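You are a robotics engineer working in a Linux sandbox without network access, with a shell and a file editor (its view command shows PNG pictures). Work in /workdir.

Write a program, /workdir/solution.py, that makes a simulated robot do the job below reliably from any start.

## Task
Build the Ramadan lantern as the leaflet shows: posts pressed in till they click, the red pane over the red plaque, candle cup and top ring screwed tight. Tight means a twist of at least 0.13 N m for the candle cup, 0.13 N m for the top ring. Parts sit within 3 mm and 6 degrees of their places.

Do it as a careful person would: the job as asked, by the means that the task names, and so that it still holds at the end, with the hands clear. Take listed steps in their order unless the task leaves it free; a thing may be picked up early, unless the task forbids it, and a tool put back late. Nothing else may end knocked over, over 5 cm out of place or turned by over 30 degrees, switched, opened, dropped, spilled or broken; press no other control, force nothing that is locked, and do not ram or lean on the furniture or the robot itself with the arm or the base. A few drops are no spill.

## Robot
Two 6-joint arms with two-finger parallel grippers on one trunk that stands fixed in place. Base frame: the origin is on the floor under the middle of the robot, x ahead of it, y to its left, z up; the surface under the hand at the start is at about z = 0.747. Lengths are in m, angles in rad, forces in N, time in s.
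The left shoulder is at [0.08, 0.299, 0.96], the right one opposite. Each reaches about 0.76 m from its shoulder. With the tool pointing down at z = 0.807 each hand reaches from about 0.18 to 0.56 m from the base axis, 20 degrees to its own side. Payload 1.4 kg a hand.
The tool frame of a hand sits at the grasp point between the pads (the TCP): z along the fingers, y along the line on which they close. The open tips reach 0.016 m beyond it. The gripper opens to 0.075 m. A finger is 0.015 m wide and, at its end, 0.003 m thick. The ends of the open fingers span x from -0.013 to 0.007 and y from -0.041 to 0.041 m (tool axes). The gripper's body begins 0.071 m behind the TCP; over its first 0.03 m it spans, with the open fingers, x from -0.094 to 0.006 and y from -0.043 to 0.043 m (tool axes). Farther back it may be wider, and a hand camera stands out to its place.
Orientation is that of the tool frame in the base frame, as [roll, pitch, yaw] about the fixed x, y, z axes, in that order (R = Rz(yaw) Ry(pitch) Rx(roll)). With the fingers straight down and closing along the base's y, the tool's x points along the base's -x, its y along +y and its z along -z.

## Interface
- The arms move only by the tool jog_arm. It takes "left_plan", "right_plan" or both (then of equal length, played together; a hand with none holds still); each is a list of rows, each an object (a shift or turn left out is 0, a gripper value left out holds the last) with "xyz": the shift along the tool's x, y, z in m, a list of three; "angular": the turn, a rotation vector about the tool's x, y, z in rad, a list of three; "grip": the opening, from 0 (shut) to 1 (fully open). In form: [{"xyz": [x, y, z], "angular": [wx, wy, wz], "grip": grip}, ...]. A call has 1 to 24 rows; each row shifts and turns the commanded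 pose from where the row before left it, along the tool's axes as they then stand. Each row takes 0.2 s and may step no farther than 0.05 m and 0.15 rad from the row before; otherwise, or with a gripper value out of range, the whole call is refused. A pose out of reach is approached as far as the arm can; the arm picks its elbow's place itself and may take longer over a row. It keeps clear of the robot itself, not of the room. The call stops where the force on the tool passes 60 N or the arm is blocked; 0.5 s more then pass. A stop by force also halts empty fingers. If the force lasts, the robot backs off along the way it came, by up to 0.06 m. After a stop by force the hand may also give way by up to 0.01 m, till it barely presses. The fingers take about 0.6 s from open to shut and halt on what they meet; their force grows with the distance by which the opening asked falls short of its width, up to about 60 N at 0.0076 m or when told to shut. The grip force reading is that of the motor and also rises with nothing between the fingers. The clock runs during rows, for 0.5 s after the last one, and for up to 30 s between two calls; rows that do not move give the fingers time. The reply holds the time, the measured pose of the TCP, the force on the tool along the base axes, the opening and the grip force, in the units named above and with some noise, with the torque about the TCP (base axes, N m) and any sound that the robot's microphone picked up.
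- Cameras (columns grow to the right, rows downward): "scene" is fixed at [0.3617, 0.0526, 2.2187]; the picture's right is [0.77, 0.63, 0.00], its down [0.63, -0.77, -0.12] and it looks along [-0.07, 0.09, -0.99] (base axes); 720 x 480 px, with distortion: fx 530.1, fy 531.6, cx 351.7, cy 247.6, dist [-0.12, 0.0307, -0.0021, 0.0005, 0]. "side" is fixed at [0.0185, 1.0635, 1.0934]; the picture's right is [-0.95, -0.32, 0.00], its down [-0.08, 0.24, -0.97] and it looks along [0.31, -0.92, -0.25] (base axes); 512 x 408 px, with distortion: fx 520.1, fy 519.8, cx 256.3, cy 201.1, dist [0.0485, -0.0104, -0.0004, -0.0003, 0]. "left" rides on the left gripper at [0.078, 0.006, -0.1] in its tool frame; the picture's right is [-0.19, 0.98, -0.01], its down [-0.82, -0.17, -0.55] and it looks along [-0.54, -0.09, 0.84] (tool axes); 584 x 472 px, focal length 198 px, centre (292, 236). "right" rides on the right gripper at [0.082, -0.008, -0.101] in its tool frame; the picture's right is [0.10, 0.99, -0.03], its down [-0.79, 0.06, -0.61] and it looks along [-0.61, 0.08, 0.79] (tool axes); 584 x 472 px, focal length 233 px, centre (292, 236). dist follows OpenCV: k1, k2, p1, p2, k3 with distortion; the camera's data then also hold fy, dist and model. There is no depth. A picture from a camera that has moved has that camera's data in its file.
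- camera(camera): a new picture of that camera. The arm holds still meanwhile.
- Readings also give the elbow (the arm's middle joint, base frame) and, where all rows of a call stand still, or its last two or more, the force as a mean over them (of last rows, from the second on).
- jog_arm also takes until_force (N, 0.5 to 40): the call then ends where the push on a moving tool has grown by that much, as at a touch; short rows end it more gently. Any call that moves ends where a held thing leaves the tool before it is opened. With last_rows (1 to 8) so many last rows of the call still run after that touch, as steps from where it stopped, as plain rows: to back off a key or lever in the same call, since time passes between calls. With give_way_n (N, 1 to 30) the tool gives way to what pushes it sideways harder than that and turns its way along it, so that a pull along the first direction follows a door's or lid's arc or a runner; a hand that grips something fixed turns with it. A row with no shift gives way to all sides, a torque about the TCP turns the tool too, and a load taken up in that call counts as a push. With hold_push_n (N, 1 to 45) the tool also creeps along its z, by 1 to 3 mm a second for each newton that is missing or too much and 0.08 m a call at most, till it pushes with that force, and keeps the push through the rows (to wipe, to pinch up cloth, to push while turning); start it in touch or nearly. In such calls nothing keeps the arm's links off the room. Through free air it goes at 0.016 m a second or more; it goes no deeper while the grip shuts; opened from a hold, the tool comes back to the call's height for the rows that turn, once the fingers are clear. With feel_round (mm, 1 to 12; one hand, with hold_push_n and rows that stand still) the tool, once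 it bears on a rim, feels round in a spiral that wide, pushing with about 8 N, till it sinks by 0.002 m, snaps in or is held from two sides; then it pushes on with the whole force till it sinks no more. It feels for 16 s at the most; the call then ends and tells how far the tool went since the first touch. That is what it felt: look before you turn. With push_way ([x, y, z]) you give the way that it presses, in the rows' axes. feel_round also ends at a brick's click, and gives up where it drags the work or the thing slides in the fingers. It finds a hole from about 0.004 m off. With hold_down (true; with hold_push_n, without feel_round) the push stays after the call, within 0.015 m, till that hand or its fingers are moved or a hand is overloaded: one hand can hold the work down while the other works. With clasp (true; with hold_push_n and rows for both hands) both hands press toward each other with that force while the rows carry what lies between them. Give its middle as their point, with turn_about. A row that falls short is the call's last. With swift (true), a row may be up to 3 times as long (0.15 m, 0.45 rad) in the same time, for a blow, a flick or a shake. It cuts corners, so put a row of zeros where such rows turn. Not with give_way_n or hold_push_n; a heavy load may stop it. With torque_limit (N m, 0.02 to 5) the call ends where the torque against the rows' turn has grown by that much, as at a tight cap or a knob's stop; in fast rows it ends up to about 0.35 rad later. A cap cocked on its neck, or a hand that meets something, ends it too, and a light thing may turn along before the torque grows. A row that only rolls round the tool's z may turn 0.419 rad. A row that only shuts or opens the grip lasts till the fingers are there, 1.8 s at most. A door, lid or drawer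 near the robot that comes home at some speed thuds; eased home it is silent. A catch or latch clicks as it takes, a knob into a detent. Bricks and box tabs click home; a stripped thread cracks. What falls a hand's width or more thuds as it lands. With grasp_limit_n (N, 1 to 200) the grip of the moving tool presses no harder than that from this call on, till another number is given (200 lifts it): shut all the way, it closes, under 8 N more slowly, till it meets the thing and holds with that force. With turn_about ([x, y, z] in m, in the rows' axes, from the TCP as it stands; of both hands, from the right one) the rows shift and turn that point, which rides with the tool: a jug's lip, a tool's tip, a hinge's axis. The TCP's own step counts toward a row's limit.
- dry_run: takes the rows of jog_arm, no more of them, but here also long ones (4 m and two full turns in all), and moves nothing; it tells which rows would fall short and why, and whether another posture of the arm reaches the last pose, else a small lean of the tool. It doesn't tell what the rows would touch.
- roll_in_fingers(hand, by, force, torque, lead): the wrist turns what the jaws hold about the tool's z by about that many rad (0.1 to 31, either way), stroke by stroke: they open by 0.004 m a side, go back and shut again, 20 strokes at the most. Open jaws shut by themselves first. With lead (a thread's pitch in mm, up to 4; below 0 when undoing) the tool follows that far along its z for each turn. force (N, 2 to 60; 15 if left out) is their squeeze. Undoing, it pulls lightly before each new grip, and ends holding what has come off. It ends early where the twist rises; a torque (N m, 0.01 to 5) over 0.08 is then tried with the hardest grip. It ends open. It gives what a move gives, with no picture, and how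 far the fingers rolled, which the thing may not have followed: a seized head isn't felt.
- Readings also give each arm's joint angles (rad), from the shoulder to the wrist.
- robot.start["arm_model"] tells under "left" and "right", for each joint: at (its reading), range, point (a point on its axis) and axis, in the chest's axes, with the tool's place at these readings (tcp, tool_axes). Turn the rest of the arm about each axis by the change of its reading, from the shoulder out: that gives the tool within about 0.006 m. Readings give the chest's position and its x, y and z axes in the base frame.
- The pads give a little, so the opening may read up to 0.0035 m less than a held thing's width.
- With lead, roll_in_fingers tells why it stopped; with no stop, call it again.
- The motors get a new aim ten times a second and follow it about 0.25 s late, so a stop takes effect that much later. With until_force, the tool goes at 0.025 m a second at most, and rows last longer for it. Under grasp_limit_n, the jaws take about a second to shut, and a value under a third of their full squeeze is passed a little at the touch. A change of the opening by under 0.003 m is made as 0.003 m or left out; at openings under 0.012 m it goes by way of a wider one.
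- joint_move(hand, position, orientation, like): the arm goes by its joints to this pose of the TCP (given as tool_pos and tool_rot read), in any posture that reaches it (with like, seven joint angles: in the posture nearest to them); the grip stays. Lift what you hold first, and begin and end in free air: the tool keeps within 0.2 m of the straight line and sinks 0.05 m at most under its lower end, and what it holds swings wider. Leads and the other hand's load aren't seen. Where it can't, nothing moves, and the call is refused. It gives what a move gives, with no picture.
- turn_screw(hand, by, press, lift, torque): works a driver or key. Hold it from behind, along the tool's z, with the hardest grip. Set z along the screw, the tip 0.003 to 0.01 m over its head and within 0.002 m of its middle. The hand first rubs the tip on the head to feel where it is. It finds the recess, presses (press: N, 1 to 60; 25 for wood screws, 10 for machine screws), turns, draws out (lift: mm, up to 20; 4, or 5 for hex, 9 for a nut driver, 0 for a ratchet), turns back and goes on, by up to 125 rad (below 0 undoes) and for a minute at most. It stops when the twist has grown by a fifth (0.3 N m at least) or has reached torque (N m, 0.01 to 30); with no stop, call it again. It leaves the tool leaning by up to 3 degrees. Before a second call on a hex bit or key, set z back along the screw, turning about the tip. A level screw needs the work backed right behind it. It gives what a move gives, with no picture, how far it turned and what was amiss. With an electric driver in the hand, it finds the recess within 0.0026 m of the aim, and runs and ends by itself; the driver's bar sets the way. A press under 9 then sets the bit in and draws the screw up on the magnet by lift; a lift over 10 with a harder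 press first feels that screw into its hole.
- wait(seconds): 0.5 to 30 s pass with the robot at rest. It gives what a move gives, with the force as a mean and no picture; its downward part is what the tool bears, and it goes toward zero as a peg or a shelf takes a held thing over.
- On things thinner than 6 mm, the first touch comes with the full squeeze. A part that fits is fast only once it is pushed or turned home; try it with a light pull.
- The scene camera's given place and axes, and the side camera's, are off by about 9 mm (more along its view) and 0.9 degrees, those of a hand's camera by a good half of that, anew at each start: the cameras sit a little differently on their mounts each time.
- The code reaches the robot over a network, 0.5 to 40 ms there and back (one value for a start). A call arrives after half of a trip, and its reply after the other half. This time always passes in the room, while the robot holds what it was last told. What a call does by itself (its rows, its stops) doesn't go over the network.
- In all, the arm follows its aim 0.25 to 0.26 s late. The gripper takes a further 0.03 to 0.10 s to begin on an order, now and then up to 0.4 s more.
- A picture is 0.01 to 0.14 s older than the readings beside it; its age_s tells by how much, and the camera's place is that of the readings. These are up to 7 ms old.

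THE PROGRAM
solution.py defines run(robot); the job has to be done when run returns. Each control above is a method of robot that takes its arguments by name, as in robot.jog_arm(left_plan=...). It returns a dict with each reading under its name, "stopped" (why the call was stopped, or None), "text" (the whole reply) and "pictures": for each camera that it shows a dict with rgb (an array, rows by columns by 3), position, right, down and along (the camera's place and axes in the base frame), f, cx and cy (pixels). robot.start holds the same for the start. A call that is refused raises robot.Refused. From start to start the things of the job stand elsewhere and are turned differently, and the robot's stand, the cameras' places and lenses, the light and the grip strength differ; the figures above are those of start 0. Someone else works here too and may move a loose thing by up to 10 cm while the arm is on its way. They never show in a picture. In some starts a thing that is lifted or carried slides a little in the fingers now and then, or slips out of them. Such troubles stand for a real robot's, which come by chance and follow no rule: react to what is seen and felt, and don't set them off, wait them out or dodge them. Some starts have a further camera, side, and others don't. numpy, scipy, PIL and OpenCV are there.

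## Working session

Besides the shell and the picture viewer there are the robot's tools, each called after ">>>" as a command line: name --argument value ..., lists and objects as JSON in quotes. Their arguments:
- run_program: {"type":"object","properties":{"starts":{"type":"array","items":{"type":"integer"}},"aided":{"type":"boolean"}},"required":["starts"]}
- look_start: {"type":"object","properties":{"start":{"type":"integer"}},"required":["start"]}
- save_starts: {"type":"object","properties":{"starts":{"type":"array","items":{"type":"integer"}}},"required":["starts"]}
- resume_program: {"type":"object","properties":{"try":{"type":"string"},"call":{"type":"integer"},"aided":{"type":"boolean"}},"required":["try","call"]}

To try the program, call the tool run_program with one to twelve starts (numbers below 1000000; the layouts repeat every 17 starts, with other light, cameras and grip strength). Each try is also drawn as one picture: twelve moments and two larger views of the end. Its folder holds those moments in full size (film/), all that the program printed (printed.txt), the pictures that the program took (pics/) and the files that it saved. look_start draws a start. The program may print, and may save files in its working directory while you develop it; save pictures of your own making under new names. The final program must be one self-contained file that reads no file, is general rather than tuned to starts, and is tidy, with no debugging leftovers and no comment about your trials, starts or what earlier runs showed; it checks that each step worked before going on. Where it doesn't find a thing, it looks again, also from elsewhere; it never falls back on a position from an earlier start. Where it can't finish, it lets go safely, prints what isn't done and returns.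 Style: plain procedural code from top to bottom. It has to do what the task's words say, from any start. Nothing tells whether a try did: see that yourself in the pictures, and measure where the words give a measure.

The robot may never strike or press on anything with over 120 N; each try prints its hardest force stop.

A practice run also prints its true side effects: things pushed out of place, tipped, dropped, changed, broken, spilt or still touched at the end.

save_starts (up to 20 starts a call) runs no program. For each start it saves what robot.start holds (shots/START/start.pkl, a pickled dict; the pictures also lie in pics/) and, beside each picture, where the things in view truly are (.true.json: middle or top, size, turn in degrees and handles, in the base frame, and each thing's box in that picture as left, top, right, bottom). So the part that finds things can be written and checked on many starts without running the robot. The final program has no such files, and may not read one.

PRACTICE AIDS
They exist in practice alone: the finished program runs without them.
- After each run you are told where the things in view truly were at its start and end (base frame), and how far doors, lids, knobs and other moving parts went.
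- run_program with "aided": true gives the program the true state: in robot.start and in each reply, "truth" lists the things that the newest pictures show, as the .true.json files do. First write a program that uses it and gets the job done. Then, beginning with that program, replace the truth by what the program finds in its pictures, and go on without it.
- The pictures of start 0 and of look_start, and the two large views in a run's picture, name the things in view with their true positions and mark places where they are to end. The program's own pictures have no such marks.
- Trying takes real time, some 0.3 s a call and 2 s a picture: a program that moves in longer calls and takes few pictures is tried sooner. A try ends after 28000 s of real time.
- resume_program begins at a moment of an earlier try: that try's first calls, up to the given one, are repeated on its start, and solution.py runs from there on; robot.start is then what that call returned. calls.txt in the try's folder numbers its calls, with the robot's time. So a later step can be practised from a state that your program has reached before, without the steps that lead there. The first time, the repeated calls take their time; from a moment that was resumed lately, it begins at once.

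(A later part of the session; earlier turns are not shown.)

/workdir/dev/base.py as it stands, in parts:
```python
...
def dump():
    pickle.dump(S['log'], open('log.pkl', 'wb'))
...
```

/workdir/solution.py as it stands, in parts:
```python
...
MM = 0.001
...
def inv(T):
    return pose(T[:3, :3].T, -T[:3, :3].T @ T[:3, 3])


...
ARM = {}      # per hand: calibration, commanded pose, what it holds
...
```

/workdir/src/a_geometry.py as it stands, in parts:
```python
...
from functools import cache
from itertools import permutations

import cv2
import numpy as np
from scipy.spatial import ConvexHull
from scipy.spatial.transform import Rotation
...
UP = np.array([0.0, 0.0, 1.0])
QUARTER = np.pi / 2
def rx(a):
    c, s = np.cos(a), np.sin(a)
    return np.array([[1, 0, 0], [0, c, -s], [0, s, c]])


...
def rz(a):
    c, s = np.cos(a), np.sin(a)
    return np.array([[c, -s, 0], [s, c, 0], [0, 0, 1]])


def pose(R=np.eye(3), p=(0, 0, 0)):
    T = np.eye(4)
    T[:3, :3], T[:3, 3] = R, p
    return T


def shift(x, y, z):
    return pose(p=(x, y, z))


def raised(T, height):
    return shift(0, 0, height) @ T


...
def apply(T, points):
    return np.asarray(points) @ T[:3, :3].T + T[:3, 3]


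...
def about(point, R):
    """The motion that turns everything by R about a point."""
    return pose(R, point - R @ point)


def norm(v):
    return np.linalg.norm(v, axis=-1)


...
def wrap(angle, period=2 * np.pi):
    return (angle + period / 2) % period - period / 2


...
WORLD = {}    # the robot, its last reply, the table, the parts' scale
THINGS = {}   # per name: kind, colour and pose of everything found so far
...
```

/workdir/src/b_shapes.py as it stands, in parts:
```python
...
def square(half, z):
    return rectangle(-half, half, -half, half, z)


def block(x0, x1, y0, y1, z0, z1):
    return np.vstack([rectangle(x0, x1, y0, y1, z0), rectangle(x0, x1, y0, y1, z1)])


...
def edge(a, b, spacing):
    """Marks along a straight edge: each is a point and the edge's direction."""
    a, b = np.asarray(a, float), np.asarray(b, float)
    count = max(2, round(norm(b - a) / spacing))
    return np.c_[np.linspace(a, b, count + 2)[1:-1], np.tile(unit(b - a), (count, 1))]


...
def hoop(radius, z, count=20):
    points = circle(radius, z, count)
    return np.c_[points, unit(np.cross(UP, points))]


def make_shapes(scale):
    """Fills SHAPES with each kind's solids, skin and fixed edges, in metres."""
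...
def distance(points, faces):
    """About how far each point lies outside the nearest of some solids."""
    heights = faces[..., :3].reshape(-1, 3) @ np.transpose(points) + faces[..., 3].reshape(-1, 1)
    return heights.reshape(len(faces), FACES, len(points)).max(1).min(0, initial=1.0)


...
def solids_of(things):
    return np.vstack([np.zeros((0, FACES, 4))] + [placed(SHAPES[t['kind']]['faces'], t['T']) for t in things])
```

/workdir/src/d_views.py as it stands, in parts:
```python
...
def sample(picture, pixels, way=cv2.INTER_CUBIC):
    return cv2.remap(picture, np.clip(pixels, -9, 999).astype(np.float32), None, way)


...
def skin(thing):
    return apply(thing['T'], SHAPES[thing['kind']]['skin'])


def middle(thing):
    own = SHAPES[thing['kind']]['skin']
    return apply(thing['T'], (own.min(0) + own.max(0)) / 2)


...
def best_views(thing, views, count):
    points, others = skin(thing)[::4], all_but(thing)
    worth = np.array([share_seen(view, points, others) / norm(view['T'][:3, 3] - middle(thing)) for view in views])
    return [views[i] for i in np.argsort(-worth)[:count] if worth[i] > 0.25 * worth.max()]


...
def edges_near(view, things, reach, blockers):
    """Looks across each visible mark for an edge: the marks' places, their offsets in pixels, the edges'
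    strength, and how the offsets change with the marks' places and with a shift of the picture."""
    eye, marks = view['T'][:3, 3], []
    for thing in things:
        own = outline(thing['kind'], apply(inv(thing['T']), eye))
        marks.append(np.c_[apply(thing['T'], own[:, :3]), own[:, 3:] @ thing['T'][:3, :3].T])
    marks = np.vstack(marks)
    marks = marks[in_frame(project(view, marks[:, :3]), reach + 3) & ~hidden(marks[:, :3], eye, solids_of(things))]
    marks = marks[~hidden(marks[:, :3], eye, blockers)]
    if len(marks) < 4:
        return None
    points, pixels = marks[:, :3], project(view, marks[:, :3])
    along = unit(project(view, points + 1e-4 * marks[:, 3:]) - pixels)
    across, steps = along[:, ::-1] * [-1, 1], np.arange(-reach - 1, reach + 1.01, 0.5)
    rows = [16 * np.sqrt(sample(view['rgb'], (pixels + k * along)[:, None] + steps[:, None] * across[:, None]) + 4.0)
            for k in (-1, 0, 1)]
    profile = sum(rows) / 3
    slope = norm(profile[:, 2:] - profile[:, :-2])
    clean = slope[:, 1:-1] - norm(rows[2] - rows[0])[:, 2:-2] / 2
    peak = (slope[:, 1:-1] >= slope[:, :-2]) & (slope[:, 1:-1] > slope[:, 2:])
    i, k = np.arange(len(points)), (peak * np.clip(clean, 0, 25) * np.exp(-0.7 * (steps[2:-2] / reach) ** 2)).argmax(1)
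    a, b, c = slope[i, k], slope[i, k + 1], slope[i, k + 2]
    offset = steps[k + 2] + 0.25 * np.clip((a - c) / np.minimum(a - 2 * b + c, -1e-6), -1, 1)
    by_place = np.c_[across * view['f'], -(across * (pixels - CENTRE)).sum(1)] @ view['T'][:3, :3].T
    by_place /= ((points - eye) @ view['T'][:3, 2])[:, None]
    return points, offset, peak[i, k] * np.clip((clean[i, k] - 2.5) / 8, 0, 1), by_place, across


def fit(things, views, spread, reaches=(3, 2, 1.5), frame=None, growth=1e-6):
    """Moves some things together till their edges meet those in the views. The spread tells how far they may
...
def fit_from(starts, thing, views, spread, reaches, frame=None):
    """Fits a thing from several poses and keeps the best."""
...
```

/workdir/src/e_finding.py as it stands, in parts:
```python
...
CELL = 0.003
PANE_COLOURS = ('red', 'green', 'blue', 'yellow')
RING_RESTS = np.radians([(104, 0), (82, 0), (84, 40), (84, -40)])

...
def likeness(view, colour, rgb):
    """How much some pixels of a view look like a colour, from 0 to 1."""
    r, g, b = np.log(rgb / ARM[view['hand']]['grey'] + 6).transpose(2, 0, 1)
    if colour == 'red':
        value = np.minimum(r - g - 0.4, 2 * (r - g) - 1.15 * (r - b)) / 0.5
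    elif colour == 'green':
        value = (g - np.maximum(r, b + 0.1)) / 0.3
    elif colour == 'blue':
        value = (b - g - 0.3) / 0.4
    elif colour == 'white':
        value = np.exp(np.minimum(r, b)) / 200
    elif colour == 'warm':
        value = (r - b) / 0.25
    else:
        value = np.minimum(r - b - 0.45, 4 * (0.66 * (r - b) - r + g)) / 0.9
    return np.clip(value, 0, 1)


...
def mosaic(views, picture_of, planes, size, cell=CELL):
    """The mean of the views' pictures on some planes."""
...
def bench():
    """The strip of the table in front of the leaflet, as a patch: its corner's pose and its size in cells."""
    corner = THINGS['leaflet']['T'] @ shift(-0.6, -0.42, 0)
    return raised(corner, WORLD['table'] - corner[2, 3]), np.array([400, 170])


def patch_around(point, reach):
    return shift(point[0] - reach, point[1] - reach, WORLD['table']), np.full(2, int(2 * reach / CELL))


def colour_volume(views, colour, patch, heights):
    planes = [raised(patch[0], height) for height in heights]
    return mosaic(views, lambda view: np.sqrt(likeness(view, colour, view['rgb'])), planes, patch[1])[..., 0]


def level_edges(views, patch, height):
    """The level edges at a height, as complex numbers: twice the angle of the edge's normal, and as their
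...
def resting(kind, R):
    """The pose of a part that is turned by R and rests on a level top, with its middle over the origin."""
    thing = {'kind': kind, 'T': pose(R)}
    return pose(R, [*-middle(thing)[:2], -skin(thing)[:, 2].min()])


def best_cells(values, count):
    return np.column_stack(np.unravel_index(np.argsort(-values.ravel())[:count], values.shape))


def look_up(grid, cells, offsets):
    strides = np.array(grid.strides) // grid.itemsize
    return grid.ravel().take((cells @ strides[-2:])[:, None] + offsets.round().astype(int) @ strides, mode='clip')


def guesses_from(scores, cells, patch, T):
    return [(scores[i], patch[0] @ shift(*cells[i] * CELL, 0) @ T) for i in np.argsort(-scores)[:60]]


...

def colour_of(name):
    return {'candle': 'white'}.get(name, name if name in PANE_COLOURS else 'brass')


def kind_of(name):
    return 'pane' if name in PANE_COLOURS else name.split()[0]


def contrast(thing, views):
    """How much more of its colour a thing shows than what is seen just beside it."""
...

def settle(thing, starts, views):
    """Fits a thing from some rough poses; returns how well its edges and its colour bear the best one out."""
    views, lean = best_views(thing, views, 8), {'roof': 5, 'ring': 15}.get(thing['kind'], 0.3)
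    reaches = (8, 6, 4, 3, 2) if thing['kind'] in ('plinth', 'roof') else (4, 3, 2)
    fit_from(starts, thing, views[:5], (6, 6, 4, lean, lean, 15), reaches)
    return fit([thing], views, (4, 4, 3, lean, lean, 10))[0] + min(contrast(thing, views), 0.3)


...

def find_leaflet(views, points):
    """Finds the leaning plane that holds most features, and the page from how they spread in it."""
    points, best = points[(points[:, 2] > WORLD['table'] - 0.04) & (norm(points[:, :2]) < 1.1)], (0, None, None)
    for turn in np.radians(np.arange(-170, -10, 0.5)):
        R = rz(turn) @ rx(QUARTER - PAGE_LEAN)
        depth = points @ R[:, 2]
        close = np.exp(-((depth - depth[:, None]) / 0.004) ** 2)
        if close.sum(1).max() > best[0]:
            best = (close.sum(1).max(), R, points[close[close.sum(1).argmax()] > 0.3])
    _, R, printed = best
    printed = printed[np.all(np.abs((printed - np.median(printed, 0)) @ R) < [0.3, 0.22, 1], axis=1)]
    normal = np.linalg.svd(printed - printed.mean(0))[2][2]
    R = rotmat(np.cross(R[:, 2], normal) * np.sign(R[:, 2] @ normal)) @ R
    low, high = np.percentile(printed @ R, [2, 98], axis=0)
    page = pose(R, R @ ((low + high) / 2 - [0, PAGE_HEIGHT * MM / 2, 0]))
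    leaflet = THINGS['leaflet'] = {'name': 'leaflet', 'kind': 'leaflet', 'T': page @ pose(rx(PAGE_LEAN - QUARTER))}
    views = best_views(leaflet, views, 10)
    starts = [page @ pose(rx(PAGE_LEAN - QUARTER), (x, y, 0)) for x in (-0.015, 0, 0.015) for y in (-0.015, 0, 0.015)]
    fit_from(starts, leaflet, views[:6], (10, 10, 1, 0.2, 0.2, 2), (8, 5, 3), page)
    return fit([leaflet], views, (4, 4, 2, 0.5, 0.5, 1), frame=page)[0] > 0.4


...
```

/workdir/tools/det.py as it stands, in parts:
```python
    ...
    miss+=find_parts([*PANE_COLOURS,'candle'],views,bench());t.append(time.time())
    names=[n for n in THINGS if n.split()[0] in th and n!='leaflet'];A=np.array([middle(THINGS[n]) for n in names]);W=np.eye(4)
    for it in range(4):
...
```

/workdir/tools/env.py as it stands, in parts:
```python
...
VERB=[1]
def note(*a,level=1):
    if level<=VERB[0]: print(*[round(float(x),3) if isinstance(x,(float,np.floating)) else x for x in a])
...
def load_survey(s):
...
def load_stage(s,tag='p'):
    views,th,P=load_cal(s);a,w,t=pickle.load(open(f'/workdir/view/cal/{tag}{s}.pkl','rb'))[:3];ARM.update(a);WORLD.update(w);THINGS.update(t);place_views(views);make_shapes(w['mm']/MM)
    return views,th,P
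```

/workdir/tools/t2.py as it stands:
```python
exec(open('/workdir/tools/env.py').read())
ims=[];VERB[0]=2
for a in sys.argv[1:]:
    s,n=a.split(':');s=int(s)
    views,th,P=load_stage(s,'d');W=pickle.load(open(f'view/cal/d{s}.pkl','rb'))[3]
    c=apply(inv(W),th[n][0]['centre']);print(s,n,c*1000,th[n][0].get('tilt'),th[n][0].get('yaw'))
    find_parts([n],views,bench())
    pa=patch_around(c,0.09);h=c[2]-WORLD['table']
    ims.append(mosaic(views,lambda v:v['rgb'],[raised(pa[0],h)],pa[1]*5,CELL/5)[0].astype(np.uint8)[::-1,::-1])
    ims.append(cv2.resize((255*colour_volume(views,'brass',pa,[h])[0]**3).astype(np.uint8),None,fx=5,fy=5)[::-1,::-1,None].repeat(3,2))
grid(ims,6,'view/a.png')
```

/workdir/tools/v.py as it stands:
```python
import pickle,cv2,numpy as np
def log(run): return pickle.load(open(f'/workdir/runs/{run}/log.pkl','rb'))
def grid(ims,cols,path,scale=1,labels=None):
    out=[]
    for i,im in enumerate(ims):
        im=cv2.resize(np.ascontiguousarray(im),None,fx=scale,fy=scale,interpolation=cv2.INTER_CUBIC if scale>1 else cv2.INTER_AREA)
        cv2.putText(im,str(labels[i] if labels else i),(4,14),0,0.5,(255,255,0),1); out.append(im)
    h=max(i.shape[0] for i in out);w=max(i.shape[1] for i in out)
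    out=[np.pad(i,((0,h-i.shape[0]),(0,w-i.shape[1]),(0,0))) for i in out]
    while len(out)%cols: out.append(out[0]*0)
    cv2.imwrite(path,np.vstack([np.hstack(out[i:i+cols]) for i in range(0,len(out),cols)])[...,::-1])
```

```bash
cd /workdir && python3 - <<'E'
s=open('src/e_finding.py').read()
a=s.index('def guesses_from');b=s.index('def colour_of')
s=s[:a]+'''def best_places(kind, patch, cells, poses, scores):
    """The poses that score best, each at a place of its own that no known thing takes up."""
    taken, left, places = solids_of(THINGS.values()), np.max(scores, axis=0), []
    while left.max() > 0 and len(places) < 4:
        i = left.argmax()
        thing = {'kind': kind, 'T': patch[0] @ shift(*cells[i] * CELL, 0) @ poses[np.argmax([row[i] for row in scores])]}
        left[norm(cells - cells[i]) * CELL < 0.018] = 0
        if distance(middle(thing)[None], taken)[0] > 0.008 and (distance(skin(thing), taken) < 0).mean() < 0.04:
            places.append(thing['T'])
    return places


def places_by_body(kind, rests, patch, volume):
    """Where a part would be full of its colour and the space round it not."""
    poses, scores, cells, root = [], [], None, np.sqrt(volume)
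    for R in rests:
        rest = {'kind': kind, 'T': resting(kind, R)}
        cloud = np.random.default_rng(0).uniform(skin(rest).min(0) - 0.02, skin(rest).max(0) + 0.02, (30000, 3))
        cloud = cloud[cloud[:, 2] > 0.12 * skin(rest)[:, 2].max()]
        gap = distance(cloud, solids_of([rest]))
        inside, around = cloud[(gap < 0) & (gap > -0.008)][:90], cloud[(gap > 0.006) & (gap < 0.016)][:130]
        if cells is None:
            layer = volume[int((inside[:, 2].mean() + 0.009) / (2 * CELL))]
            width = 2 * int(np.ptp(inside[:, :2], axis=0).min() / CELL / 2) + 1
            cells = best_cells(cv2.blur(layer, (width, width)) - cv2.blur(layer, (2 * width + 5, 2 * width + 5)), 4000)
        turns = np.arange(24) * np.pi / 12 if R[2, 2] < 0.9 else np.arange(9 if SYMMETRY[kind] else 1) * np.pi / 18
        for T in [pose(rz(turn), height * UP) for turn in turns for height in (0, BOARD * WORLD['mm'])]:
            fill, halo = (look_up(root, cells, apply(T, p)[:, [2, 0, 1]] / CELL / [2, 1, 1]) for p in (inside, around))
            scores.append(fill.mean(1) - np.square(np.square(halo)).mean(1) ** 0.25)
            poses.append(T @ rest['T'])
    return best_places(kind, patch, cells, poses, scores)


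def places_by_rim(kind, patch, edges_at, tint_at):
    """Where level edges and the colour at them look like a standing pane's or candle's top, or the ring's loop."""
    mm = WORLD['mm']
    if kind == 'ring':
        marks, heights = np.vstack([hoop(LOOP + k * WIRE, 0) for k in (-1, 0, 1)]), np.array([7, 13, 19]) * mm
        hanging = pose(rx(QUARTER)) @ shift(0, 0, -LOOP_MIDDLE * mm)
    else:
        marks = edge([-PANE_HALF, 0, 0], [PANE_HALF, 0, 0], 3) if kind == 'pane' else hoop(11, 0)
        heights = np.add([0, BOARD], PANE_TOP if kind == 'pane' else CANDLE_TOP) * mm
        hanging = shift(0, 0, -heights[0])
    width, inward, power = {'pane': (3, 0.7, 1), 'candle': (9, 0.7, 3), 'ring': (13, 1, 1)}[kind]
    layers, poses, scores = [(height, edges_at(height), tint_at(height - 3 * mm)) for height in heights], [], []
    cells = best_cells(sum(cv2.blur(np.abs(edges) * tint ** 2, (width, width)) for _, edges, tint in layers), 5000)
    for height, edges, tint in layers:
        for turn in np.arange(48 if kind == 'pane' else 1) * np.pi / 48:
            offsets, along = (marks[:, :3] @ rz(turn).T)[:, :2] * mm / CELL, marks[:, 3:] @ rz(turn).T
            met = (-look_up(edges, cells, offsets) * (along[:, 0] - 1j * along[:, 1]) ** 2).real.mean(1)
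            scores.append(met * look_up(tint, cells, inward * offsets).mean(1) ** power)
            poses.append(pose(rz(turn), height * UP) @ hanging)
    return best_places(kind, patch, cells, poses, scores)


'''+s[b:]
a=s.index('def settle');b=s.index('def find_leaflet')
s=s[:a]+'''def settle(thing, views):
    """Fits a thing that is known only roughly; returns how well its edges and its colour bear the result out."""
    views, kind = best_views(thing, views, 8), thing['kind']
    lean = {'roof': 5, 'ring': 20}.get(kind, 0.3)
    turns = np.arange({'post': 4, 'ring': 16}.get(kind, 1)) * np.pi / 8
    pivot = apply(thing['T'], LOOP_MIDDLE * WORLD['mm'] * UP) if kind == 'ring' else middle(thing)
    reaches = (8, 6, 4, 3, 2) if kind in ('plinth', 'roof') else (4, 3, 2)
    fit_from([about(pivot, rz(turn)) @ thing['T'] for turn in turns], thing, views[:5], (6, 6, 3, lean, lean, 15), reaches)
    return fit([thing], views, (4, 4, 3, lean, lean, 10))[0] + min(contrast(thing, views), 0.3)


def search(name, views, places):
    """Tries a part at some places in turn, and notes the one where it fits best."""
    best = (0.5, None)
    for tries, T in enumerate(places):
        thing = {'name': name, 'kind': kind_of(name), 'T': T}
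        score = settle(thing, views)
        note('   try', name, middle(thing) * 1000, score, contrast(thing, best_views(thing, views, 8)), level=2)  # DEV
        best = max(best, (score, thing), key=lambda pair: pair[0])
        if best[0] > 0.8 - 0.03 * tries:
            break
    if best[1]:
        THINGS[name] = {**best[1], 'score': best[0]}


def find_parts(names, views, patch):
    """Looks for some parts on a patch of the table; returns the names of those that it misses."""
    volume = cache(lambda colour: colour_volume(views, colour, patch, np.arange(27) * 2 * CELL) ** 3)
    edges_at = cache(lambda height: level_edges(views, patch, height))
    for name in names:
        THINGS.pop(name, None)
        kind, colour, by_rim, by_body = kind_of(name), colour_of(name), [], []
        if kind in ('pane', 'candle', 'ring'):
            by_rim = places_by_rim(kind, patch, edges_at, lambda height: colour_volume(views, colour, patch, [height])[0])
        if colour == 'brass':
            by_body = places_by_body(kind, RING_RESTS if kind == 'ring' else [np.eye(3)], patch, volume(colour))
        search(name, views, [T for pair in zip_longest(by_body, by_rim) for T in pair if T is not None])
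    return [name for name in names if name not in THINGS]


'''+s[b:]
s=s.replace("RING_RESTS = np.radians([(104, 0), (82, 0), (84, 40), (84, -40)])","RING_RESTS = [rx(1.81), rx(1.45) @ rz(0.6), rx(1.45) @ rz(-0.6)]")
open('src/e_finding.py','w').write(s)
s=open('src/a_geometry.py').read()
s=s.replace("import permutations\n","import permutations, zip_longest\n",1)
open('src/a_geometry.py','w').write(s)
E
python3 tools/t2.py 2:roof 5:roof 2:ring 8:ring 14:ring 0:ring 6:ring 15:ring 6:red 6:candle 7:yellow
```

```text
2 roof [ 350.63 -225.29  787.25] 0 58.0
   try roof [ 351.2  -224.88  783.49] 1.07 0.589
5 roof [ 229.89 -243.14  792.34] 8 -20.0
   try roof [ 231.17 -242.79  793.97] 1.049 0.285
2 ring [513.3  294.58 750.25] 104 -34.0
   try ring [535.4  321.09 754.56] 0.467 0.186
   try ring [ 473.57 -252.72  749.23] 0.54 0.182
   try ring [514.3  295.22 749.82] 0.854 0.35
8 ring [131.42 776.23 767.11] 84 104.0
   try ring [592.58  83.64 774.05] 0.437 0.087
   try ring [-61.68 785.64 759.94] 0.448 0.097
   try ring [574.35  60.02 774.69] 0.428 -0.009
   try ring [-25.71 774.35 779.11] 0.451 0.076
   try ring [131.45 771.93 768.75] 0.781 0.205
14 ring [495.54 451.33 751.26] 82 16.0
   try ring [492.12 452.24 748.39] 0.712 0.324
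   try ring [494.82 453.42 750.24] 0.848 0.468
0 ring [375.85 599.96 754.36] 82 19.0
   try ring [376.16 599.62 753.25] 0.924 0.459
6 ring [137.89 638.73 767.69] 104 -90.0
   try ring [138.83 639.08 765.95] 0.837 0.606
15 ring [304.65 318.05 759.62] 104 -124.0
   try ring [304.57 316.52 758.66] 0.736 0.272
   try ring [443.2  535.8  769.32] 0.292 0.063
   try ring [329.92 300.33 762.03] 0.396 0.233
   try ring [395.03 606.65 752.16] 0.236 0.047
6 red [588.87  67.72 815.69] 0 -61.0
   try red [588.38  68.8  816.57] 0.688 0.16
   try red [587.31  69.54 817.16] 0.784 0.158
6 candle [533.88 248.72 791.69] 0 -120.0
   try candle [532.06 248.   792.19] 0.654 0.067
   try candle [ 28.88 632.45 771.38] 0.241 0.082
   try candle [-48.7  714.65 776.1 ] 0.161 0.063
   try candle [ 12.   650.09 787.95] 0.559 0.15
7 yellow [ 351.78 -311.97  806.21] 0 91.0
   try yellow [ 351.33 -312.75  805.97] 0.928 0.476
```

```bash
cd /workdir && sed -i 's/best = (0.5, None)/best = (0.58, None)/' src/e_finding.py && (python3 tools/det.py 0 2 4 6 8 10 12 14 16 > view/da.txt 2>&1 & python3 tools/det.py 1 3 5 7 9 11 13 15 > view/db.txt 2>&1; wait; cat view/da.txt view/db.txt | sort -n)
```

```text
0 [11. 11.] s 1.001 [] pl 90[-2 -0 -3 y-0] ro 115 po 110 po 105 po 114 po 110 cu 117 ri 92 re 93 gr 110 bl 109 ye 108 ca 111
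1 [13. 11.] s 0.999 [] pl 84 ro 100 po 107 po 105 po 110 po 110 cu 108[2 -2 -2 y0] ri 100 re 88 gr 92 bl 93[1 1 -2 y0] ye 94 ca 80
2 [14. 11.] s 1.001 ['red'] pl 81 ro 107[1 0 -4 y0] po 103 po 101 po 99 po 101 cu 96 ri 85 gr 103 bl 92 ye 100 ca 91
3 [12. 11.] s 0.997 [] pl 90[-1 -1 -3 y-0] ro 112[-1 -0 2 y0] po 110 po 94 po 102 po 98[-2 2 -10 y11] cu 117 ri 93[-0 -1 -1 y3] re 86 gr 80[-2 3 1 y0] bl 100 ye 109 ca 85
4 [9. 9.] s 0.997 [] pl 87[1 1 -3 y0] ro 110 po 102 po 100 po 90[1 -2 -0 y18] po 90[-0 0 -2 y5] cu 114 ri 98 re 107 gr 99[-2 0 2 y-0] bl 99[-2 1 2 y0] ye 106 ca 85[-2 0 3 y0]
5 [11. 11.] s 0.996 [] pl 89[-0 -0 -5 y0] ro 105 po 104 po 96[-0 -2 0 y-1] po 101 po 111 cu 96 ri 87[-0 -1 1 y5] re 111[0 2 -0 y-0] gr 105 bl 104 ye 97 ca 105
6 [10. 15.] s 1.000 [] pl 84 ro 98 po 82[0 1 -1 y-9] po 88 po 85 po 85[2 -3 3 y-5] cu 105 ri 84[1 1 -2 y-2] re 65 gr 82[-3 0 -1 y-0] bl 104 ye 80[1 1 -2 y1] ca 65[-2 -0 0 y0]
7 [13. 15.] s 1.000 ['red'] pl 87 ro 103 po 109 po 104 po 106[-0 -0 1 y-4] po 109 cu 111[2 0 -1 y0] ri 106 gr 80 bl 87[1 1 -2 y-0] ye 93 ca 70
8 [15. 12.] s 1.000 [] pl 87 ro 111 po 101 po 88[2 0 -3 y-10] po 95[1 -1 -10 y-0] po 99[1 1 -10 y6] cu 113 ri 78[0 -4 2 y-10] re 87 gr 99 bl 94 ye 102 ca 92
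9 [13. 11.] s 0.996 [] pl 82[-2 -1 -3 y-0] ro 104 po 93 po 92[1 -1 1 y3] po 88 po 79 cu 95 ri 90 re 99[-1 2 1 y-0] gr 96 bl 95 ye 100 ca 81[-2 0 2 y0]
10 [12. 11.] s 0.998 [] pl 92 ro 112 po 112 po 111 po 112 po 111 cu 114 ri 89[-0 -1 -2 y5] re 107 gr 72[-0 8 1 y0] bl 119 ye 108 ca 109
11 [20. 11.] s 0.998 ['red'] pl 89 ro 110 po 93 po 93[-0 -1 -18 y-1] po 97 po 73[2 -2 -0 y30] cu 105 ri 63[-118 -638 -2 y-62] gr 85 bl 87 ye 108 ca 104
12 [10. 12.] s 0.986 [] pl 81[-0 0 -3 y-0] ro 105[1 2 -1 y-0] po 110 po 108[0 -2 2 y-1] po 110[1 -3 0 y0] po 101[-0 -2 1 y-0] cu 109 ri 93[-1 -2 2 y3] re 84[0 2 -1 y1] gr 96[1 3 -2 y-1] bl 93 ye 96[1 3 -1 y0] ca 68[-2 2 1 y0]
13 [14. 10.] s 0.988 [] pl 80[0 0 -3 y-0] ro 101 po 93 po 94 po 94 po 101 cu 90 ri 89[-0 -2 -1 y-1] re 83 gr 108 bl 95 ye 91 ca 78
14 [11.  9.] s 0.999 [] pl 88[-1 -1 -3 y0] ro 117[0 -1 2 y-1] po 83[2 0 -14 y30] po 102 po 88[1 0 -12 y-1] po 109 cu 111 ri 85 re 111 gr 108 bl 113 ye 116 ca 108
15 [13. 11.] s 0.997 [] pl 77 ro 104[-1 1 -5 y0] po 90 po 93 po 94 po 101 cu 98 ri 74 re 75[-2 1 5 y-0] gr 90[2 1 -2 y-1] bl 75 ye 90 ca 95
16 [14.  9.] s 0.998 [] pl 88 ro 110 po 94 po 107 po 104[-1 -2 2 y2] po 101 cu 112 ri 69[2 2 -3 y-14] re 110 gr 109 bl 86[-1 3 -2 y-0] ye 108 ca 109
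```

```bash
cd /workdir && sed -i "s/h=c\[2\]-WORLD\['table'\]/h=c[2]-WORLD['table']+(0.052 if n in PANE_COLOURS else 0)/; s/colour_volume(views,'brass',pa,\[h\])\[0\]\*\*3/colour_volume(views,colour_of(n),pa,[h])[0]**2/" tools/t2.py && python3 tools/t2.py 2:red 7:red 11:red 11:ring 10:green 15:red
```

```text
2 red [ 483.47 -380.1   797.06] 0 90.0
   try red [ 483.47 -380.54  796.28] 0.75 0.082
   try red [ 482.04 -401.64  798.52] 0.328 0.081
   try red [ 482.9  -361.55  797.88] 0.21 -0.025
7 red [ 412.04 -310.23  806.4 ] 0 91.0
   try red [ 411.44 -313.9   806.43] 0.316 0.024
   try red [ 408.72 -304.17  810.72] 0.38 0.018
   try red [ 411.94 -339.41  808.62] 0.243 0.022
   try red [ 410.08 -283.76  805.28] 0.217 0.004
11 red [ 351.31 -427.26  818.03] 0 -77.0
   try red [ 351.36 -426.44  817.25] 0.916 0.052
11 ring [517.14 343.1  770.01] 104 72.0
   try ring [517.06 349.42 774.18] 0.566 0.261
   try ring [ 375.7  -290.45  768.45] 0.63 0.216
   try ring [507.64 334.74 780.92] 0.407 0.072
   try ring [438.18 208.93 766.7 ] 0.332 0.103
   try ring [505.12 363.41 774.57] 0.423 0.181
   try ring [375.06 302.42 766.81] 0.344 0.074
   try ring [487.19 337.82 780.48] 0.511 0.247
10 green [ 268.77 -365.41  814.76] 0 -87.0
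   try green [ 268.94 -356.99  815.85] 0.75 0.246
   try green [ 268.88 -337.86  816.12] 0.556 0.187
   try green [ 268.66 -376.81  815.95] 0.631 0.175
15 red [ 262.76 -349.6   807.3 ] 0 -94.0
   try red [ 260.78 -348.78  812.31] 0.75 0.187
   try red [ 261.59 -329.17  804.23] 0.348 0.105
   try red [ 259.25 -363.97  812.33] 0.381 0.181
```

View /workdir/view/a.png

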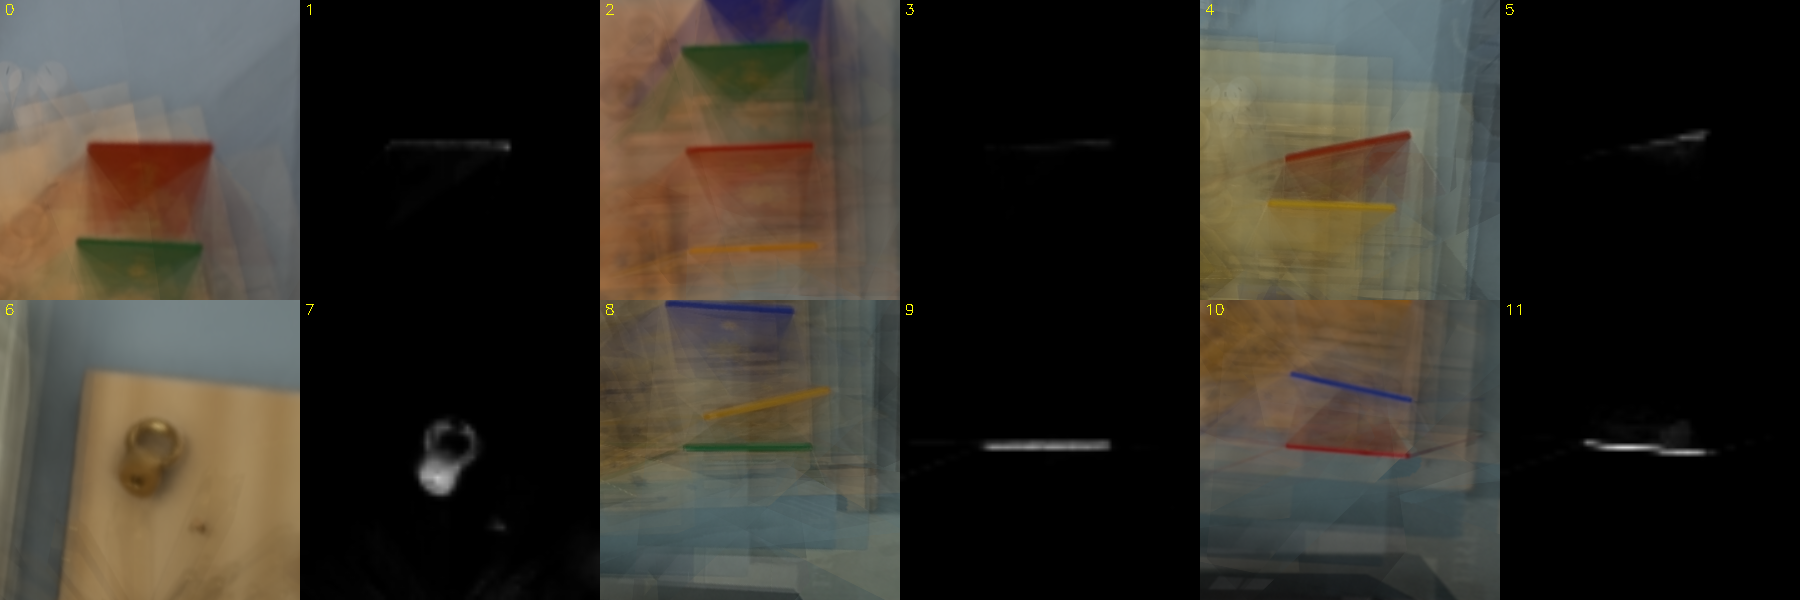

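```bash
cd /workdir && python3 - <<'E'
s=open('src/e_finding.py').read()
s=s.replace("value = np.minimum(r - g - 0.4, 2 * (r - g) - 1.15 * (r - b)) / 0.5","value = np.minimum(r - g - 0.45, 2.5 * (r - g) - (r - b)) / 0.5")
a=s.index('def settle');b=s.index('def search')
s=s[:a]+'''def likely_poses(thing):
    """A rough pose and those that it is easily mistaken for."""
    T, kind = thing['T'], thing['kind']
    if kind == 'ring':
        loop = apply(T, LOOP_MIDDLE * WORLD['mm'] * UP)
        return [about(pivot, rz(k * np.pi / 5)) @ T for pivot in (loop, middle(thing)) for k in range(10)]
    if kind in ('post', 'pane') and T[2, 2] > 0.9:
        levels = [raised(T, WORLD['table'] + height - T[2, 3]) for height in (0, BOARD * MM)]
        moves = [pose(rz(k * np.pi / 8)) for k in range(4)] if kind == 'post' else [shift(x * MM, 0, 0) for x in (-7, 0, 7)]
        return [level @ move for level in levels for move in moves]
    return [T]


def settle(thing, views):
    """Fits a thing that is known only roughly; returns how well its edges and its colour bear the result out."""
    views, kind = best_views(thing, views, 8), thing['kind']
    lean = {'roof': 5, 'ring': 20}.get(kind, 0.3)
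    reaches = (8, 6, 4, 3, 2) if kind in ('plinth', 'roof') else (4, 3, 2)
    fit_from(likely_poses(thing), thing, views[:5], (6, 6, 3, lean, lean, 15), reaches)
    return fit([thing], views, (4, 4, 3, lean, lean, 10))[0] + min(contrast(thing, views), 0.3)


'''+s[b:]
open('src/e_finding.py','w').write(s)
s=open('tools/det.py').read()
s=s.replace("    names=[n for","    miss=find_parts(miss,views,bench())\n    names=[n for",1)
open('tools/det.py','w').write(s)
E
(python3 tools/det.py 0 2 4 6 8 10 12 14 16 > view/da.txt 2>&1 & python3 tools/det.py 1 3 5 7 9 11 13 15 > view/db.txt 2>&1; wait; cat view/da.txt view/db.txt | sort -n)
```

```text
0 [13. 12.] s 1.001 [] pl 90[-2 -0 -3 y-0] ro 115 po 109 po 105 po 113 po 110 cu 117 ri 92 re 109 gr 110 bl 109 ye 108 ca 111
1 [16. 11.] s 0.999 [] pl 84 ro 100 po 107 po 104 po 110 po 109 cu 108[2 -2 -2 y0] ri 97 re 89 gr 93 bl 92[1 1 -2 y0] ye 93 ca 80
2 [15. 15.] s 1.001 [] pl 81 ro 107[0 0 -3 y0] po 103 po 100 po 99 po 101 cu 96 ri 85 re 81 gr 103 bl 93 ye 100 ca 91
3 [13. 14.] s 0.997 [] pl 90[-1 -1 -3 y-0] ro 112[-1 -0 2 y0] po 110 po 94 po 103 po 104 cu 117 ri 93[-0 -1 -1 y3] re 86 gr 89 bl 101 ye 110 ca 85
4 [11. 12.] s 0.997 [] pl 87[1 1 -2 y0] ro 110 po 101 po 101 po 93[1 -2 0 y18] po 89[0 -0 -4 y4] cu 114 ri 98 re 107 gr 99[-2 0 2 y-0] bl 98[-2 1 2 y0] ye 105 ca 85[-2 0 3 y0]
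5 [16. 14.] s 0.996 [] pl 89[-0 -0 -5 y0] ro 105 po 104 po 97[-0 -2 0 y-1] po 101 po 110 cu 96 ri 87[-0 -1 1 y5] re 112[0 2 -0 y-0] gr 105 bl 105 ye 97 ca 105
6 [13. 15.] s 1.000 [] pl 84 ro 98 po 83[0 1 -1 y-9] po 87 po 85 po 83[3 -3 3 y-6] cu 105 ri 84[1 1 -2 y-2] re 83 gr 83[-2 0 -1 y-0] bl 101 ye 80 ca 65[-2 -0 0 y0]
7 [16. 14.] s 1.000 [] pl 87 ro 103 po 109 po 104 po 105[-0 -0 1 y-5] po 108 cu 111[2 0 -1 y0] ri 106 re 87[-0 -0 -2 y0] gr 84 bl 94[1 1 -3 y0] ye 93 ca 70
8 [16. 12.] s 1.000 [] pl 87 ro 111 po 101 po 90[2 1 -3 y-9] po 109 po 97[2 -1 -16 y6] cu 113 ri 78[0 -3 0 y-9] re 91 gr 100 bl 94 ye 101 ca 92
9 [15. 14.] s 0.996 [] pl 82[-2 -1 -3 y-0] ro 104 po 92 po 92[1 -1 1 y3] po 88 po 79 cu 95 ri 90 re 95[-1 2 1 y-0] gr 95 bl 95 ye 99 ca 81[-2 0 2 y0]
10 [16. 15.] s 0.998 [] pl 92 ro 112 po 112 po 111 po 112 po 111 cu 114 ri 89[-0 -2 -2 y5] re 105 gr 106 bl 119 ye 108 ca 109
11 [23. 16.] s 0.998 [] pl 89 ro 110 po 94 po 97 po 106 po 97 cu 105 ri 62[-117 -639 -2 y-66] re 97 gr 85 bl 86 ye 108 ca 104
12 [15. 15.] s 0.986 [] pl 81[-0 0 -3 y-0] ro 105[1 2 -1 y-0] po 110 po 108[0 -2 2 y-1] po 110[1 -3 0 y0] po 100[-0 -2 1 y-1] cu 109 ri 93[-1 -2 2 y3] re 93[0 2 -1 y1] gr 96[1 3 -2 y-1] bl 93 ye 96[1 3 -1 y0] ca 68[-2 2 1 y0]
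13 [21. 16.] s 0.988 [] pl 80[0 0 -3 y-0] ro 101 po 93 po 94 po 95 po 100 cu 90 ri 89[-0 -2 -1 y-1] re 81 gr 108 bl 95 ye 94 ca 78
14 [16. 15.] s 0.999 [] pl 88[-1 -1 -3 y0] ro 117[0 -1 2 y-1] po 110 po 102 po 101 po 109 cu 111 ri 85 re 111 gr 107 bl 114 ye 116 ca 108
15 [24. 17.] s 0.997 [] pl 77 ro 104[-1 1 -4 y-0] po 91 po 93 po 94[-1 -1 2 y1] po 100 cu 98 ri 60[-1 -2 -1 y-19] re 70[-2 1 -8 y-0] gr 91 bl 83 ye 90 ca 95[-2 1 1 y0]
16 [20. 13.] s 0.998 [] pl 88 ro 110 po 92 po 107 po 104[-1 -2 2 y2] po 100 cu 112 ri 69[2 2 -3 y-14] re 109 gr 109 bl 103 ye 109 ca 109
```

```bash
cd /workdir && cat > tools/t3.py <<'E'
exec(open('/workdir/tools/env.py').read())
src=open('src/d_views.py').read()
for s in (0,2,4,9,10,12,13,15):
    out=[]
    for g in (0.5,1,2.2):
        exec(src.replace("16 * np.sqrt(sample(view['rgb'], (pixels + k * along)[:, None] + steps[:, None] * across[:, None]) + 4.0)",f"80/{g}*((sample(view['rgb'], (pixels + k * along)[:, None] + steps[:, None] * across[:, None]) + 4.0)/100)**{g}"))
        views,th,P=load_stage(s,'d');st=np.mean([th['plinth'][0]['size'][0]/0.132,th['post'][0]['size'][2]/0.121,th['roof'][0]['size'][0]/0.120,th['red'][0]['size'][2]/0.108])
        make_shapes(st);r=[]
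        for n in ('leaflet','plinth','roof','cup'):
            t=THINGS[n];r.append(100*fit([t],best_views(t,views,14),(4,4,4,1,1,3),(3,2,2),growth=0.05)[1])
        out.append(np.array(r))
    print(s,round(st,3),*out)
E
python3 tools/t3.py
```

```text
0 0.942 [-0.03 -0.12 -0.47 -1.06] [-0.11 -0.03 -0.39 -0.86] [-0.13  0.13 -0.47 -0.78]
2 1.017 [ 0.45 -0.07 -0.4  -5.05] [ 0.33  0.2  -0.29 -3.43] [ 0.1   0.57 -0.22 -1.19]
4 0.946 [-0.21 -0.2  -0.54 -1.64] [-0.23 -0.13 -0.92 -1.3 ] [-0.32  0.   -1.7  -1.1 ]
9 1.0 [ 0.06 -0.31 -0.73 -4.3 ] [-0.02 -0.25 -0.87 -3.1 ] [-0.19 -0.18 -1.24 -1.  ]
10 1.031 [ 0.06 -0.24 -0.3  -1.83] [-0.01 -0.14 -0.22 -1.39] [-0.15  0.08 -0.18 -0.75]
12 0.961 [-0.4  -1.13 -1.92 -3.23] [-0.47 -0.86 -1.9  -2.42] [-0.64 -0.59 -2.04 -1.49]
13 0.975 [ 0.08 -0.88 -0.98 -3.57] [-0.01 -0.58 -0.95 -2.66] [-0.2  -0.01 -0.97 -0.71]
15 1.008 [ 0.02 -0.33 -0.66 -3.43] [-0.09 -0.21 -0.56 -2.53] [-0.27  0.   -0.52 -1.25]
```

```bash
cd /workdir && python3 - <<'E'
s=open('src/d_views.py').read()
s=s.replace('''    rows = [16 * np.sqrt(sample(view['rgb'], (pixels + k * along)[:, None] + steps[:, None] * across[:, None]) + 4.0)
            for k in (-1, 0, 1)]
    profile = sum(rows) / 3
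''','''    light = np.array([sample(view['rgb'], (pixels + k * along)[:, None] + steps[:, None] * across[:, None]) + 4.0
                      for k in (-1, 0, 1)]) ** 2.2
    rows = 7.3 * light / light.mean((0, 2), keepdims=True) ** 0.773
    profile = rows.mean(0)
''')
open('src/d_views.py','w').write(s)
E
cat > tools/t3.py <<'E'
exec(open('/workdir/tools/env.py').read())
ims=[]
for s,n in ((0,'ring'),(8,'ring'),(14,'ring'),(3,'cup'),(0,None),(4,None)):
    views,th,P=load_stage(s,'d');t=time.time()
    pa=patch_around(middle(THINGS[n]) if n else [0.1,0.42],0.15);hs=np.arange(0,0.16,0.006)
    E=np.array([np.abs(cv2.blur(e.real,(3,3))+1j*cv2.blur(e.imag,(3,3)))*0.5+0.5*np.abs(e) for e in [level_edges(views,pa,h) for h in hs]])
    print(time.time()-t,WORLD['table'])
    im=cv2.applyColorMap((E.argmax(0)*255/len(hs)).astype(np.uint8),cv2.COLORMAP_JET)[...,::-1]*np.clip((E.max(0)-0.35)/0.25,0,1)[...,None]
    ims.append(cv2.resize(im.astype(np.uint8),None,fx=4,fy=4,interpolation=0)[::-1,::-1])
    if not n:
        k=np.argwhere(E.max(0)>0.55);X=np.c_[apply(pa[0],np.c_[k*CELL,hs[E.argmax(0)[tuple(k.T)]]])];X=apply(inv(ARM['left']['base']),X)
        print('front',np.median(X[(X[:,1]<0.42)&(abs(X[:,0]-0.15)<0.03)],0)*1000,'end',np.median(X[(X[:,0]<0.12)&(abs(X[:,1]-0.46)<0.04)],0)*1000)
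grid(ims,3,'view/a.png')
E
python3 tools/t3.py
```

```text
7.360204458236694 0.7425719626876176
6.5587005615234375 0.755351863971962
7.497909784317017 0.7395225863257896
6.48860502243042 0.7421894335856914
8.068508863449097 0.7425719626876176
front [165.98 366.   752.45] end [ 42.72 431.88 856.04]
7.568783521652222 0.7448913477977765
front [177.1  343.45 865.43] end [ -0.75 458.94 844.15]
```

View /workdir/view/a.png

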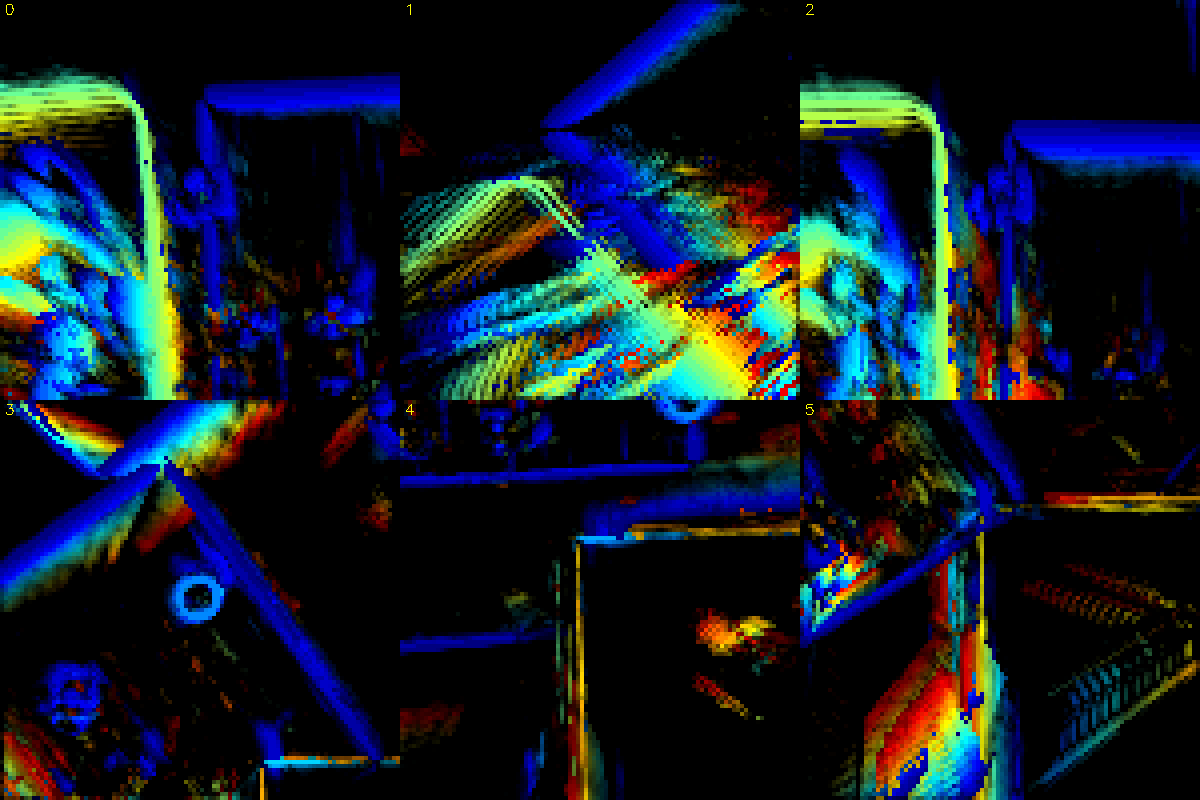

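```bash
cd /workdir && cat > tools/t3.py <<'E'
exec(open('/workdir/tools/env.py').read())
for s in range(17):
    views,th=load_survey(s);y=th['leaflet'][0]['yaw'] if 'leaflet' in th else -90
    print(s,[(k[:6],t['size'],round(wrap(t['yaw']-y,180))) for k in ('washing tub','post board','pane board') for t in th.get(k,[])],[k for k in th if k not in ('washing tub','post board','pane board','leaflet','plinth','roof','post','cup','ring','candle','small yellow t-shirt',*PANE_COLOURS)])
E
python3 tools/t3.py
```

```text
0 [('washin', [0.288, 0.215, 0.084], -88), ('post b', [0.236, 0.264, 0.023], 0), ('pane b', [0.236, 0.264, 0.03], -8)] []
1 [('washin', [0.305, 0.206, 0.087], -90), ('post b', [0.258, 0.289, 0.025], -2), ('pane b', [0.258, 0.289, 0.033], 0)] []
2 [('washin', [0.268, 0.217, 0.085], -89), ('post b', [0.254, 0.285, 0.024], -2), ('pane b', [0.254, 0.285, 0.033], 17)] []
3 [('washin', [0.294, 0.219, 0.084], -90), ('post b', [0.25, 0.28, 0.024], -5), ('pane b', [0.25, 0.28, 0.032], -11)] []
4 [('washin', [0.272, 0.208, 0.079], 89), ('post b', [0.236, 0.265, 0.023], -20), ('pane b', [0.236, 0.265, 0.03], 4)] []
5 [('washin', [0.284, 0.213, 0.081], -87), ('post b', [0.234, 0.262, 0.022], 1), ('pane b', [0.234, 0.262, 0.03], 10)] []
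6 [('washin', [0.293, 0.211, 0.081], -90), ('post b', [0.258, 0.289, 0.025], -2), ('pane b', [0.258, 0.289, 0.033], -3)] []
7 [('washin', [0.298, 0.228, 0.08], -90), ('post b', [0.258, 0.289, 0.025], -1), ('pane b', [0.258, 0.289, 0.033], 3)] []
8 [('washin', [0.269, 0.225, 0.082], -90), ('post b', [0.258, 0.289, 0.025], -2), ('pane b', [0.258, 0.289, 0.033], -9)] []
9 [('washin', [0.276, 0.233, 0.091], -89), ('post b', [0.25, 0.28, 0.024], 1), ('pane b', [0.25, 0.28, 0.032], -20)] []
10 [('washin', [0.291, 0.208, 0.085], -88), ('post b', [0.258, 0.289, 0.025], 0), ('pane b', [0.258, 0.289, 0.033], 5)] []
11 [('washin', [0.291, 0.21, 0.083], -89), ('post b', [0.258, 0.289, 0.025], 2), ('pane b', [0.258, 0.289, 0.033], 6)] []
12 [('washin', [0.304, 0.222, 0.09], -87), ('post b', [0.24, 0.269, 0.023], 10), ('pane b', [0.24, 0.269, 0.031], -15)] []
13 [('washin', [0.296, 0.222, 0.086], -88), ('post b', [0.243, 0.273, 0.023], -1), ('pane b', [0.243, 0.273, 0.031], 6)] []
14 [('washin', [0.293, 0.206, 0.087], 87), ('post b', [0.235, 0.263, 0.023], -5), ('pane b', [0.235, 0.263, 0.03], -7)] []
15 [('washin', [0.276, 0.224, 0.08], -89), ('post b', [0.252, 0.282, 0.024], 0), ('pane b', [0.252, 0.282, 0.032], 0)] []
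16 [('washin', [0.296, 0.208, 0.079], -90), ('post b', [0.258, 0.289, 0.025], -2), ('pane b', [0.258, 0.289, 0.033], -3)] []
```

```bash
cd /workdir && cat >> src/e_finding.py <<'E'
def find_blocks(views, height, size, slack, count):
    """Finds the level rectangles of about a size that stand on the bench, such as the boards; returns their solids."""
    corner, cells = bench()[0] @ shift(-0.18, -0.03, 0), bench()[1] + [120, 40]
    edges, found, blocks = level_edges(views, (corner, cells), height), [], []
    half, leeway = (np.array(size) / 2 / CELL).round().astype(int), int(slack / CELL)
    for turn in np.radians(np.arange(-30, 30.1, 0.75)):
        T = about(np.r_[cells / 2, 0], rz(turn))
        along = cv2.warpAffine((edges * np.exp(-2j * turn)).real, T[[1, 0]][:, [1, 0, 3]], cells[::-1],
                               flags=cv2.INTER_LINEAR | cv2.WARP_INVERSE_MAP)
        lines = [cv2.blur(along, (2 * half[1] - 9, 1)), cv2.blur(-along, (1, 2 * half[0] - 9))]
        near = [np.sqrt(np.maximum(maximum_filter1d(lines[k], 2 * leeway + 1, k), 0)) for k in (0, 1)]
        score = sum(np.roll(near[k], side * half[k], k) for k in (0, 1) for side in (-1, 1)) / 4
        cell = best_cells(score, 1)[0]
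        steps = [cell[k] + side * half[k] + np.arange(-leeway, leeway + 1) for k in (0, 1) for side in (-1, 1)]
        cuts = [lines[0][:, cell[1]]] * 2 + [lines[1][cell[0]]] * 2
        sides = [step[cut.take(step, mode='clip').argmax()] for step, cut in zip(steps, cuts)]
        found.append((score.max(), apply(corner, apply(T, block(*sides, -9, height / CELL)) * CELL)))
    for score, corners in sorted(found, key=lambda pair: -pair[0]):
        note('   block', score, corners.mean(0), level=3)  # DEV
        if score > 0.4 and len(blocks) < count and all(norm(corners.mean(0) - b.mean(0)) > 0.3 for b in blocks):
            note('block', score, corners.mean(0), level=2)  # DEV
            blocks.append(corners)
    return blocks


E
sed -i 's/^from scipy.spatial import ConvexHull/from scipy.ndimage import maximum_filter1d\nfrom scipy.spatial import ConvexHull/' src/a_geometry.py
cat > tools/t3.py <<'E'
exec(open('/workdir/tools/env.py').read())
ims=[];VERB[0]=2
for s in range(17):
    views,th,P=load_stage(s,'d');t=time.time();mm=WORLD['mm']
    import io,contextlib
    f=io.StringIO()
    with contextlib.redirect_stdout(f): B=find_blocks(views,BOARD*mm,(250*mm,280*mm),0.003,2)+find_blocks(views,0.085,(0.22,0.286),0.016,1)
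    print(s,round(time.time()-t,1),[l.split()[1] for l in f.getvalue().splitlines()])
    corner,cells=bench()[0]@shift(-0.18,-0.03,0),bench()[1]+[120,40]
    im=mosaic(views,lambda v:v['rgb'],[raised(corner,0.012),raised(corner,0.085)],cells).astype(np.uint8);im[0,:115]=im[1,:115];im=im[0].copy()
    for b in B: cv2.polylines(im,[(apply(inv(corner),b[:4])[:,1::-1]/CELL).round().astype(np.int32)],True,(255,0,0),1)
    ims.append(im.transpose(1,0,2)[::-1])
    WORLD['blocks']=B;W=pickle.load(open(f'view/cal/d{s}.pkl','rb'))[3];pickle.dump((ARM,WORLD,THINGS,W),open(f'view/cal/d{s}.pkl','wb'))
grid(ims,3,'view/a.png')
E
python3 tools/t3.py
```

```text
0 4.2 ['0.842', '0.735', '0.843']
1 4.5 ['0.863', '0.745', '0.839']
2 5.3 ['0.848', '0.716', '0.83']
3 5.9 ['0.743', '0.698', '0.805']
4 4.3 ['0.801', '0.632', '0.628']
5 4.5 ['0.858', '0.76', '0.84']
6 4.2 ['0.802', '0.437', '0.685']
7 6.2 ['0.84', '0.724', '0.813']
8 3.5 ['0.787', '0.729', '0.691']
9 4.2 ['0.799', '0.721', '0.727']
10 4.8 ['0.84', '0.76', '0.827']
11 4.6 ['0.857', '0.755', '0.853']
12 5.2 ['0.859', '0.691', '0.81']
13 4.3 ['0.862', '0.696', '0.867']
14 3.9 ['0.859', '0.755', '0.852']
15 4.2 ['0.908', '0.852']
16 4.4 ['0.877', '0.841']
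```

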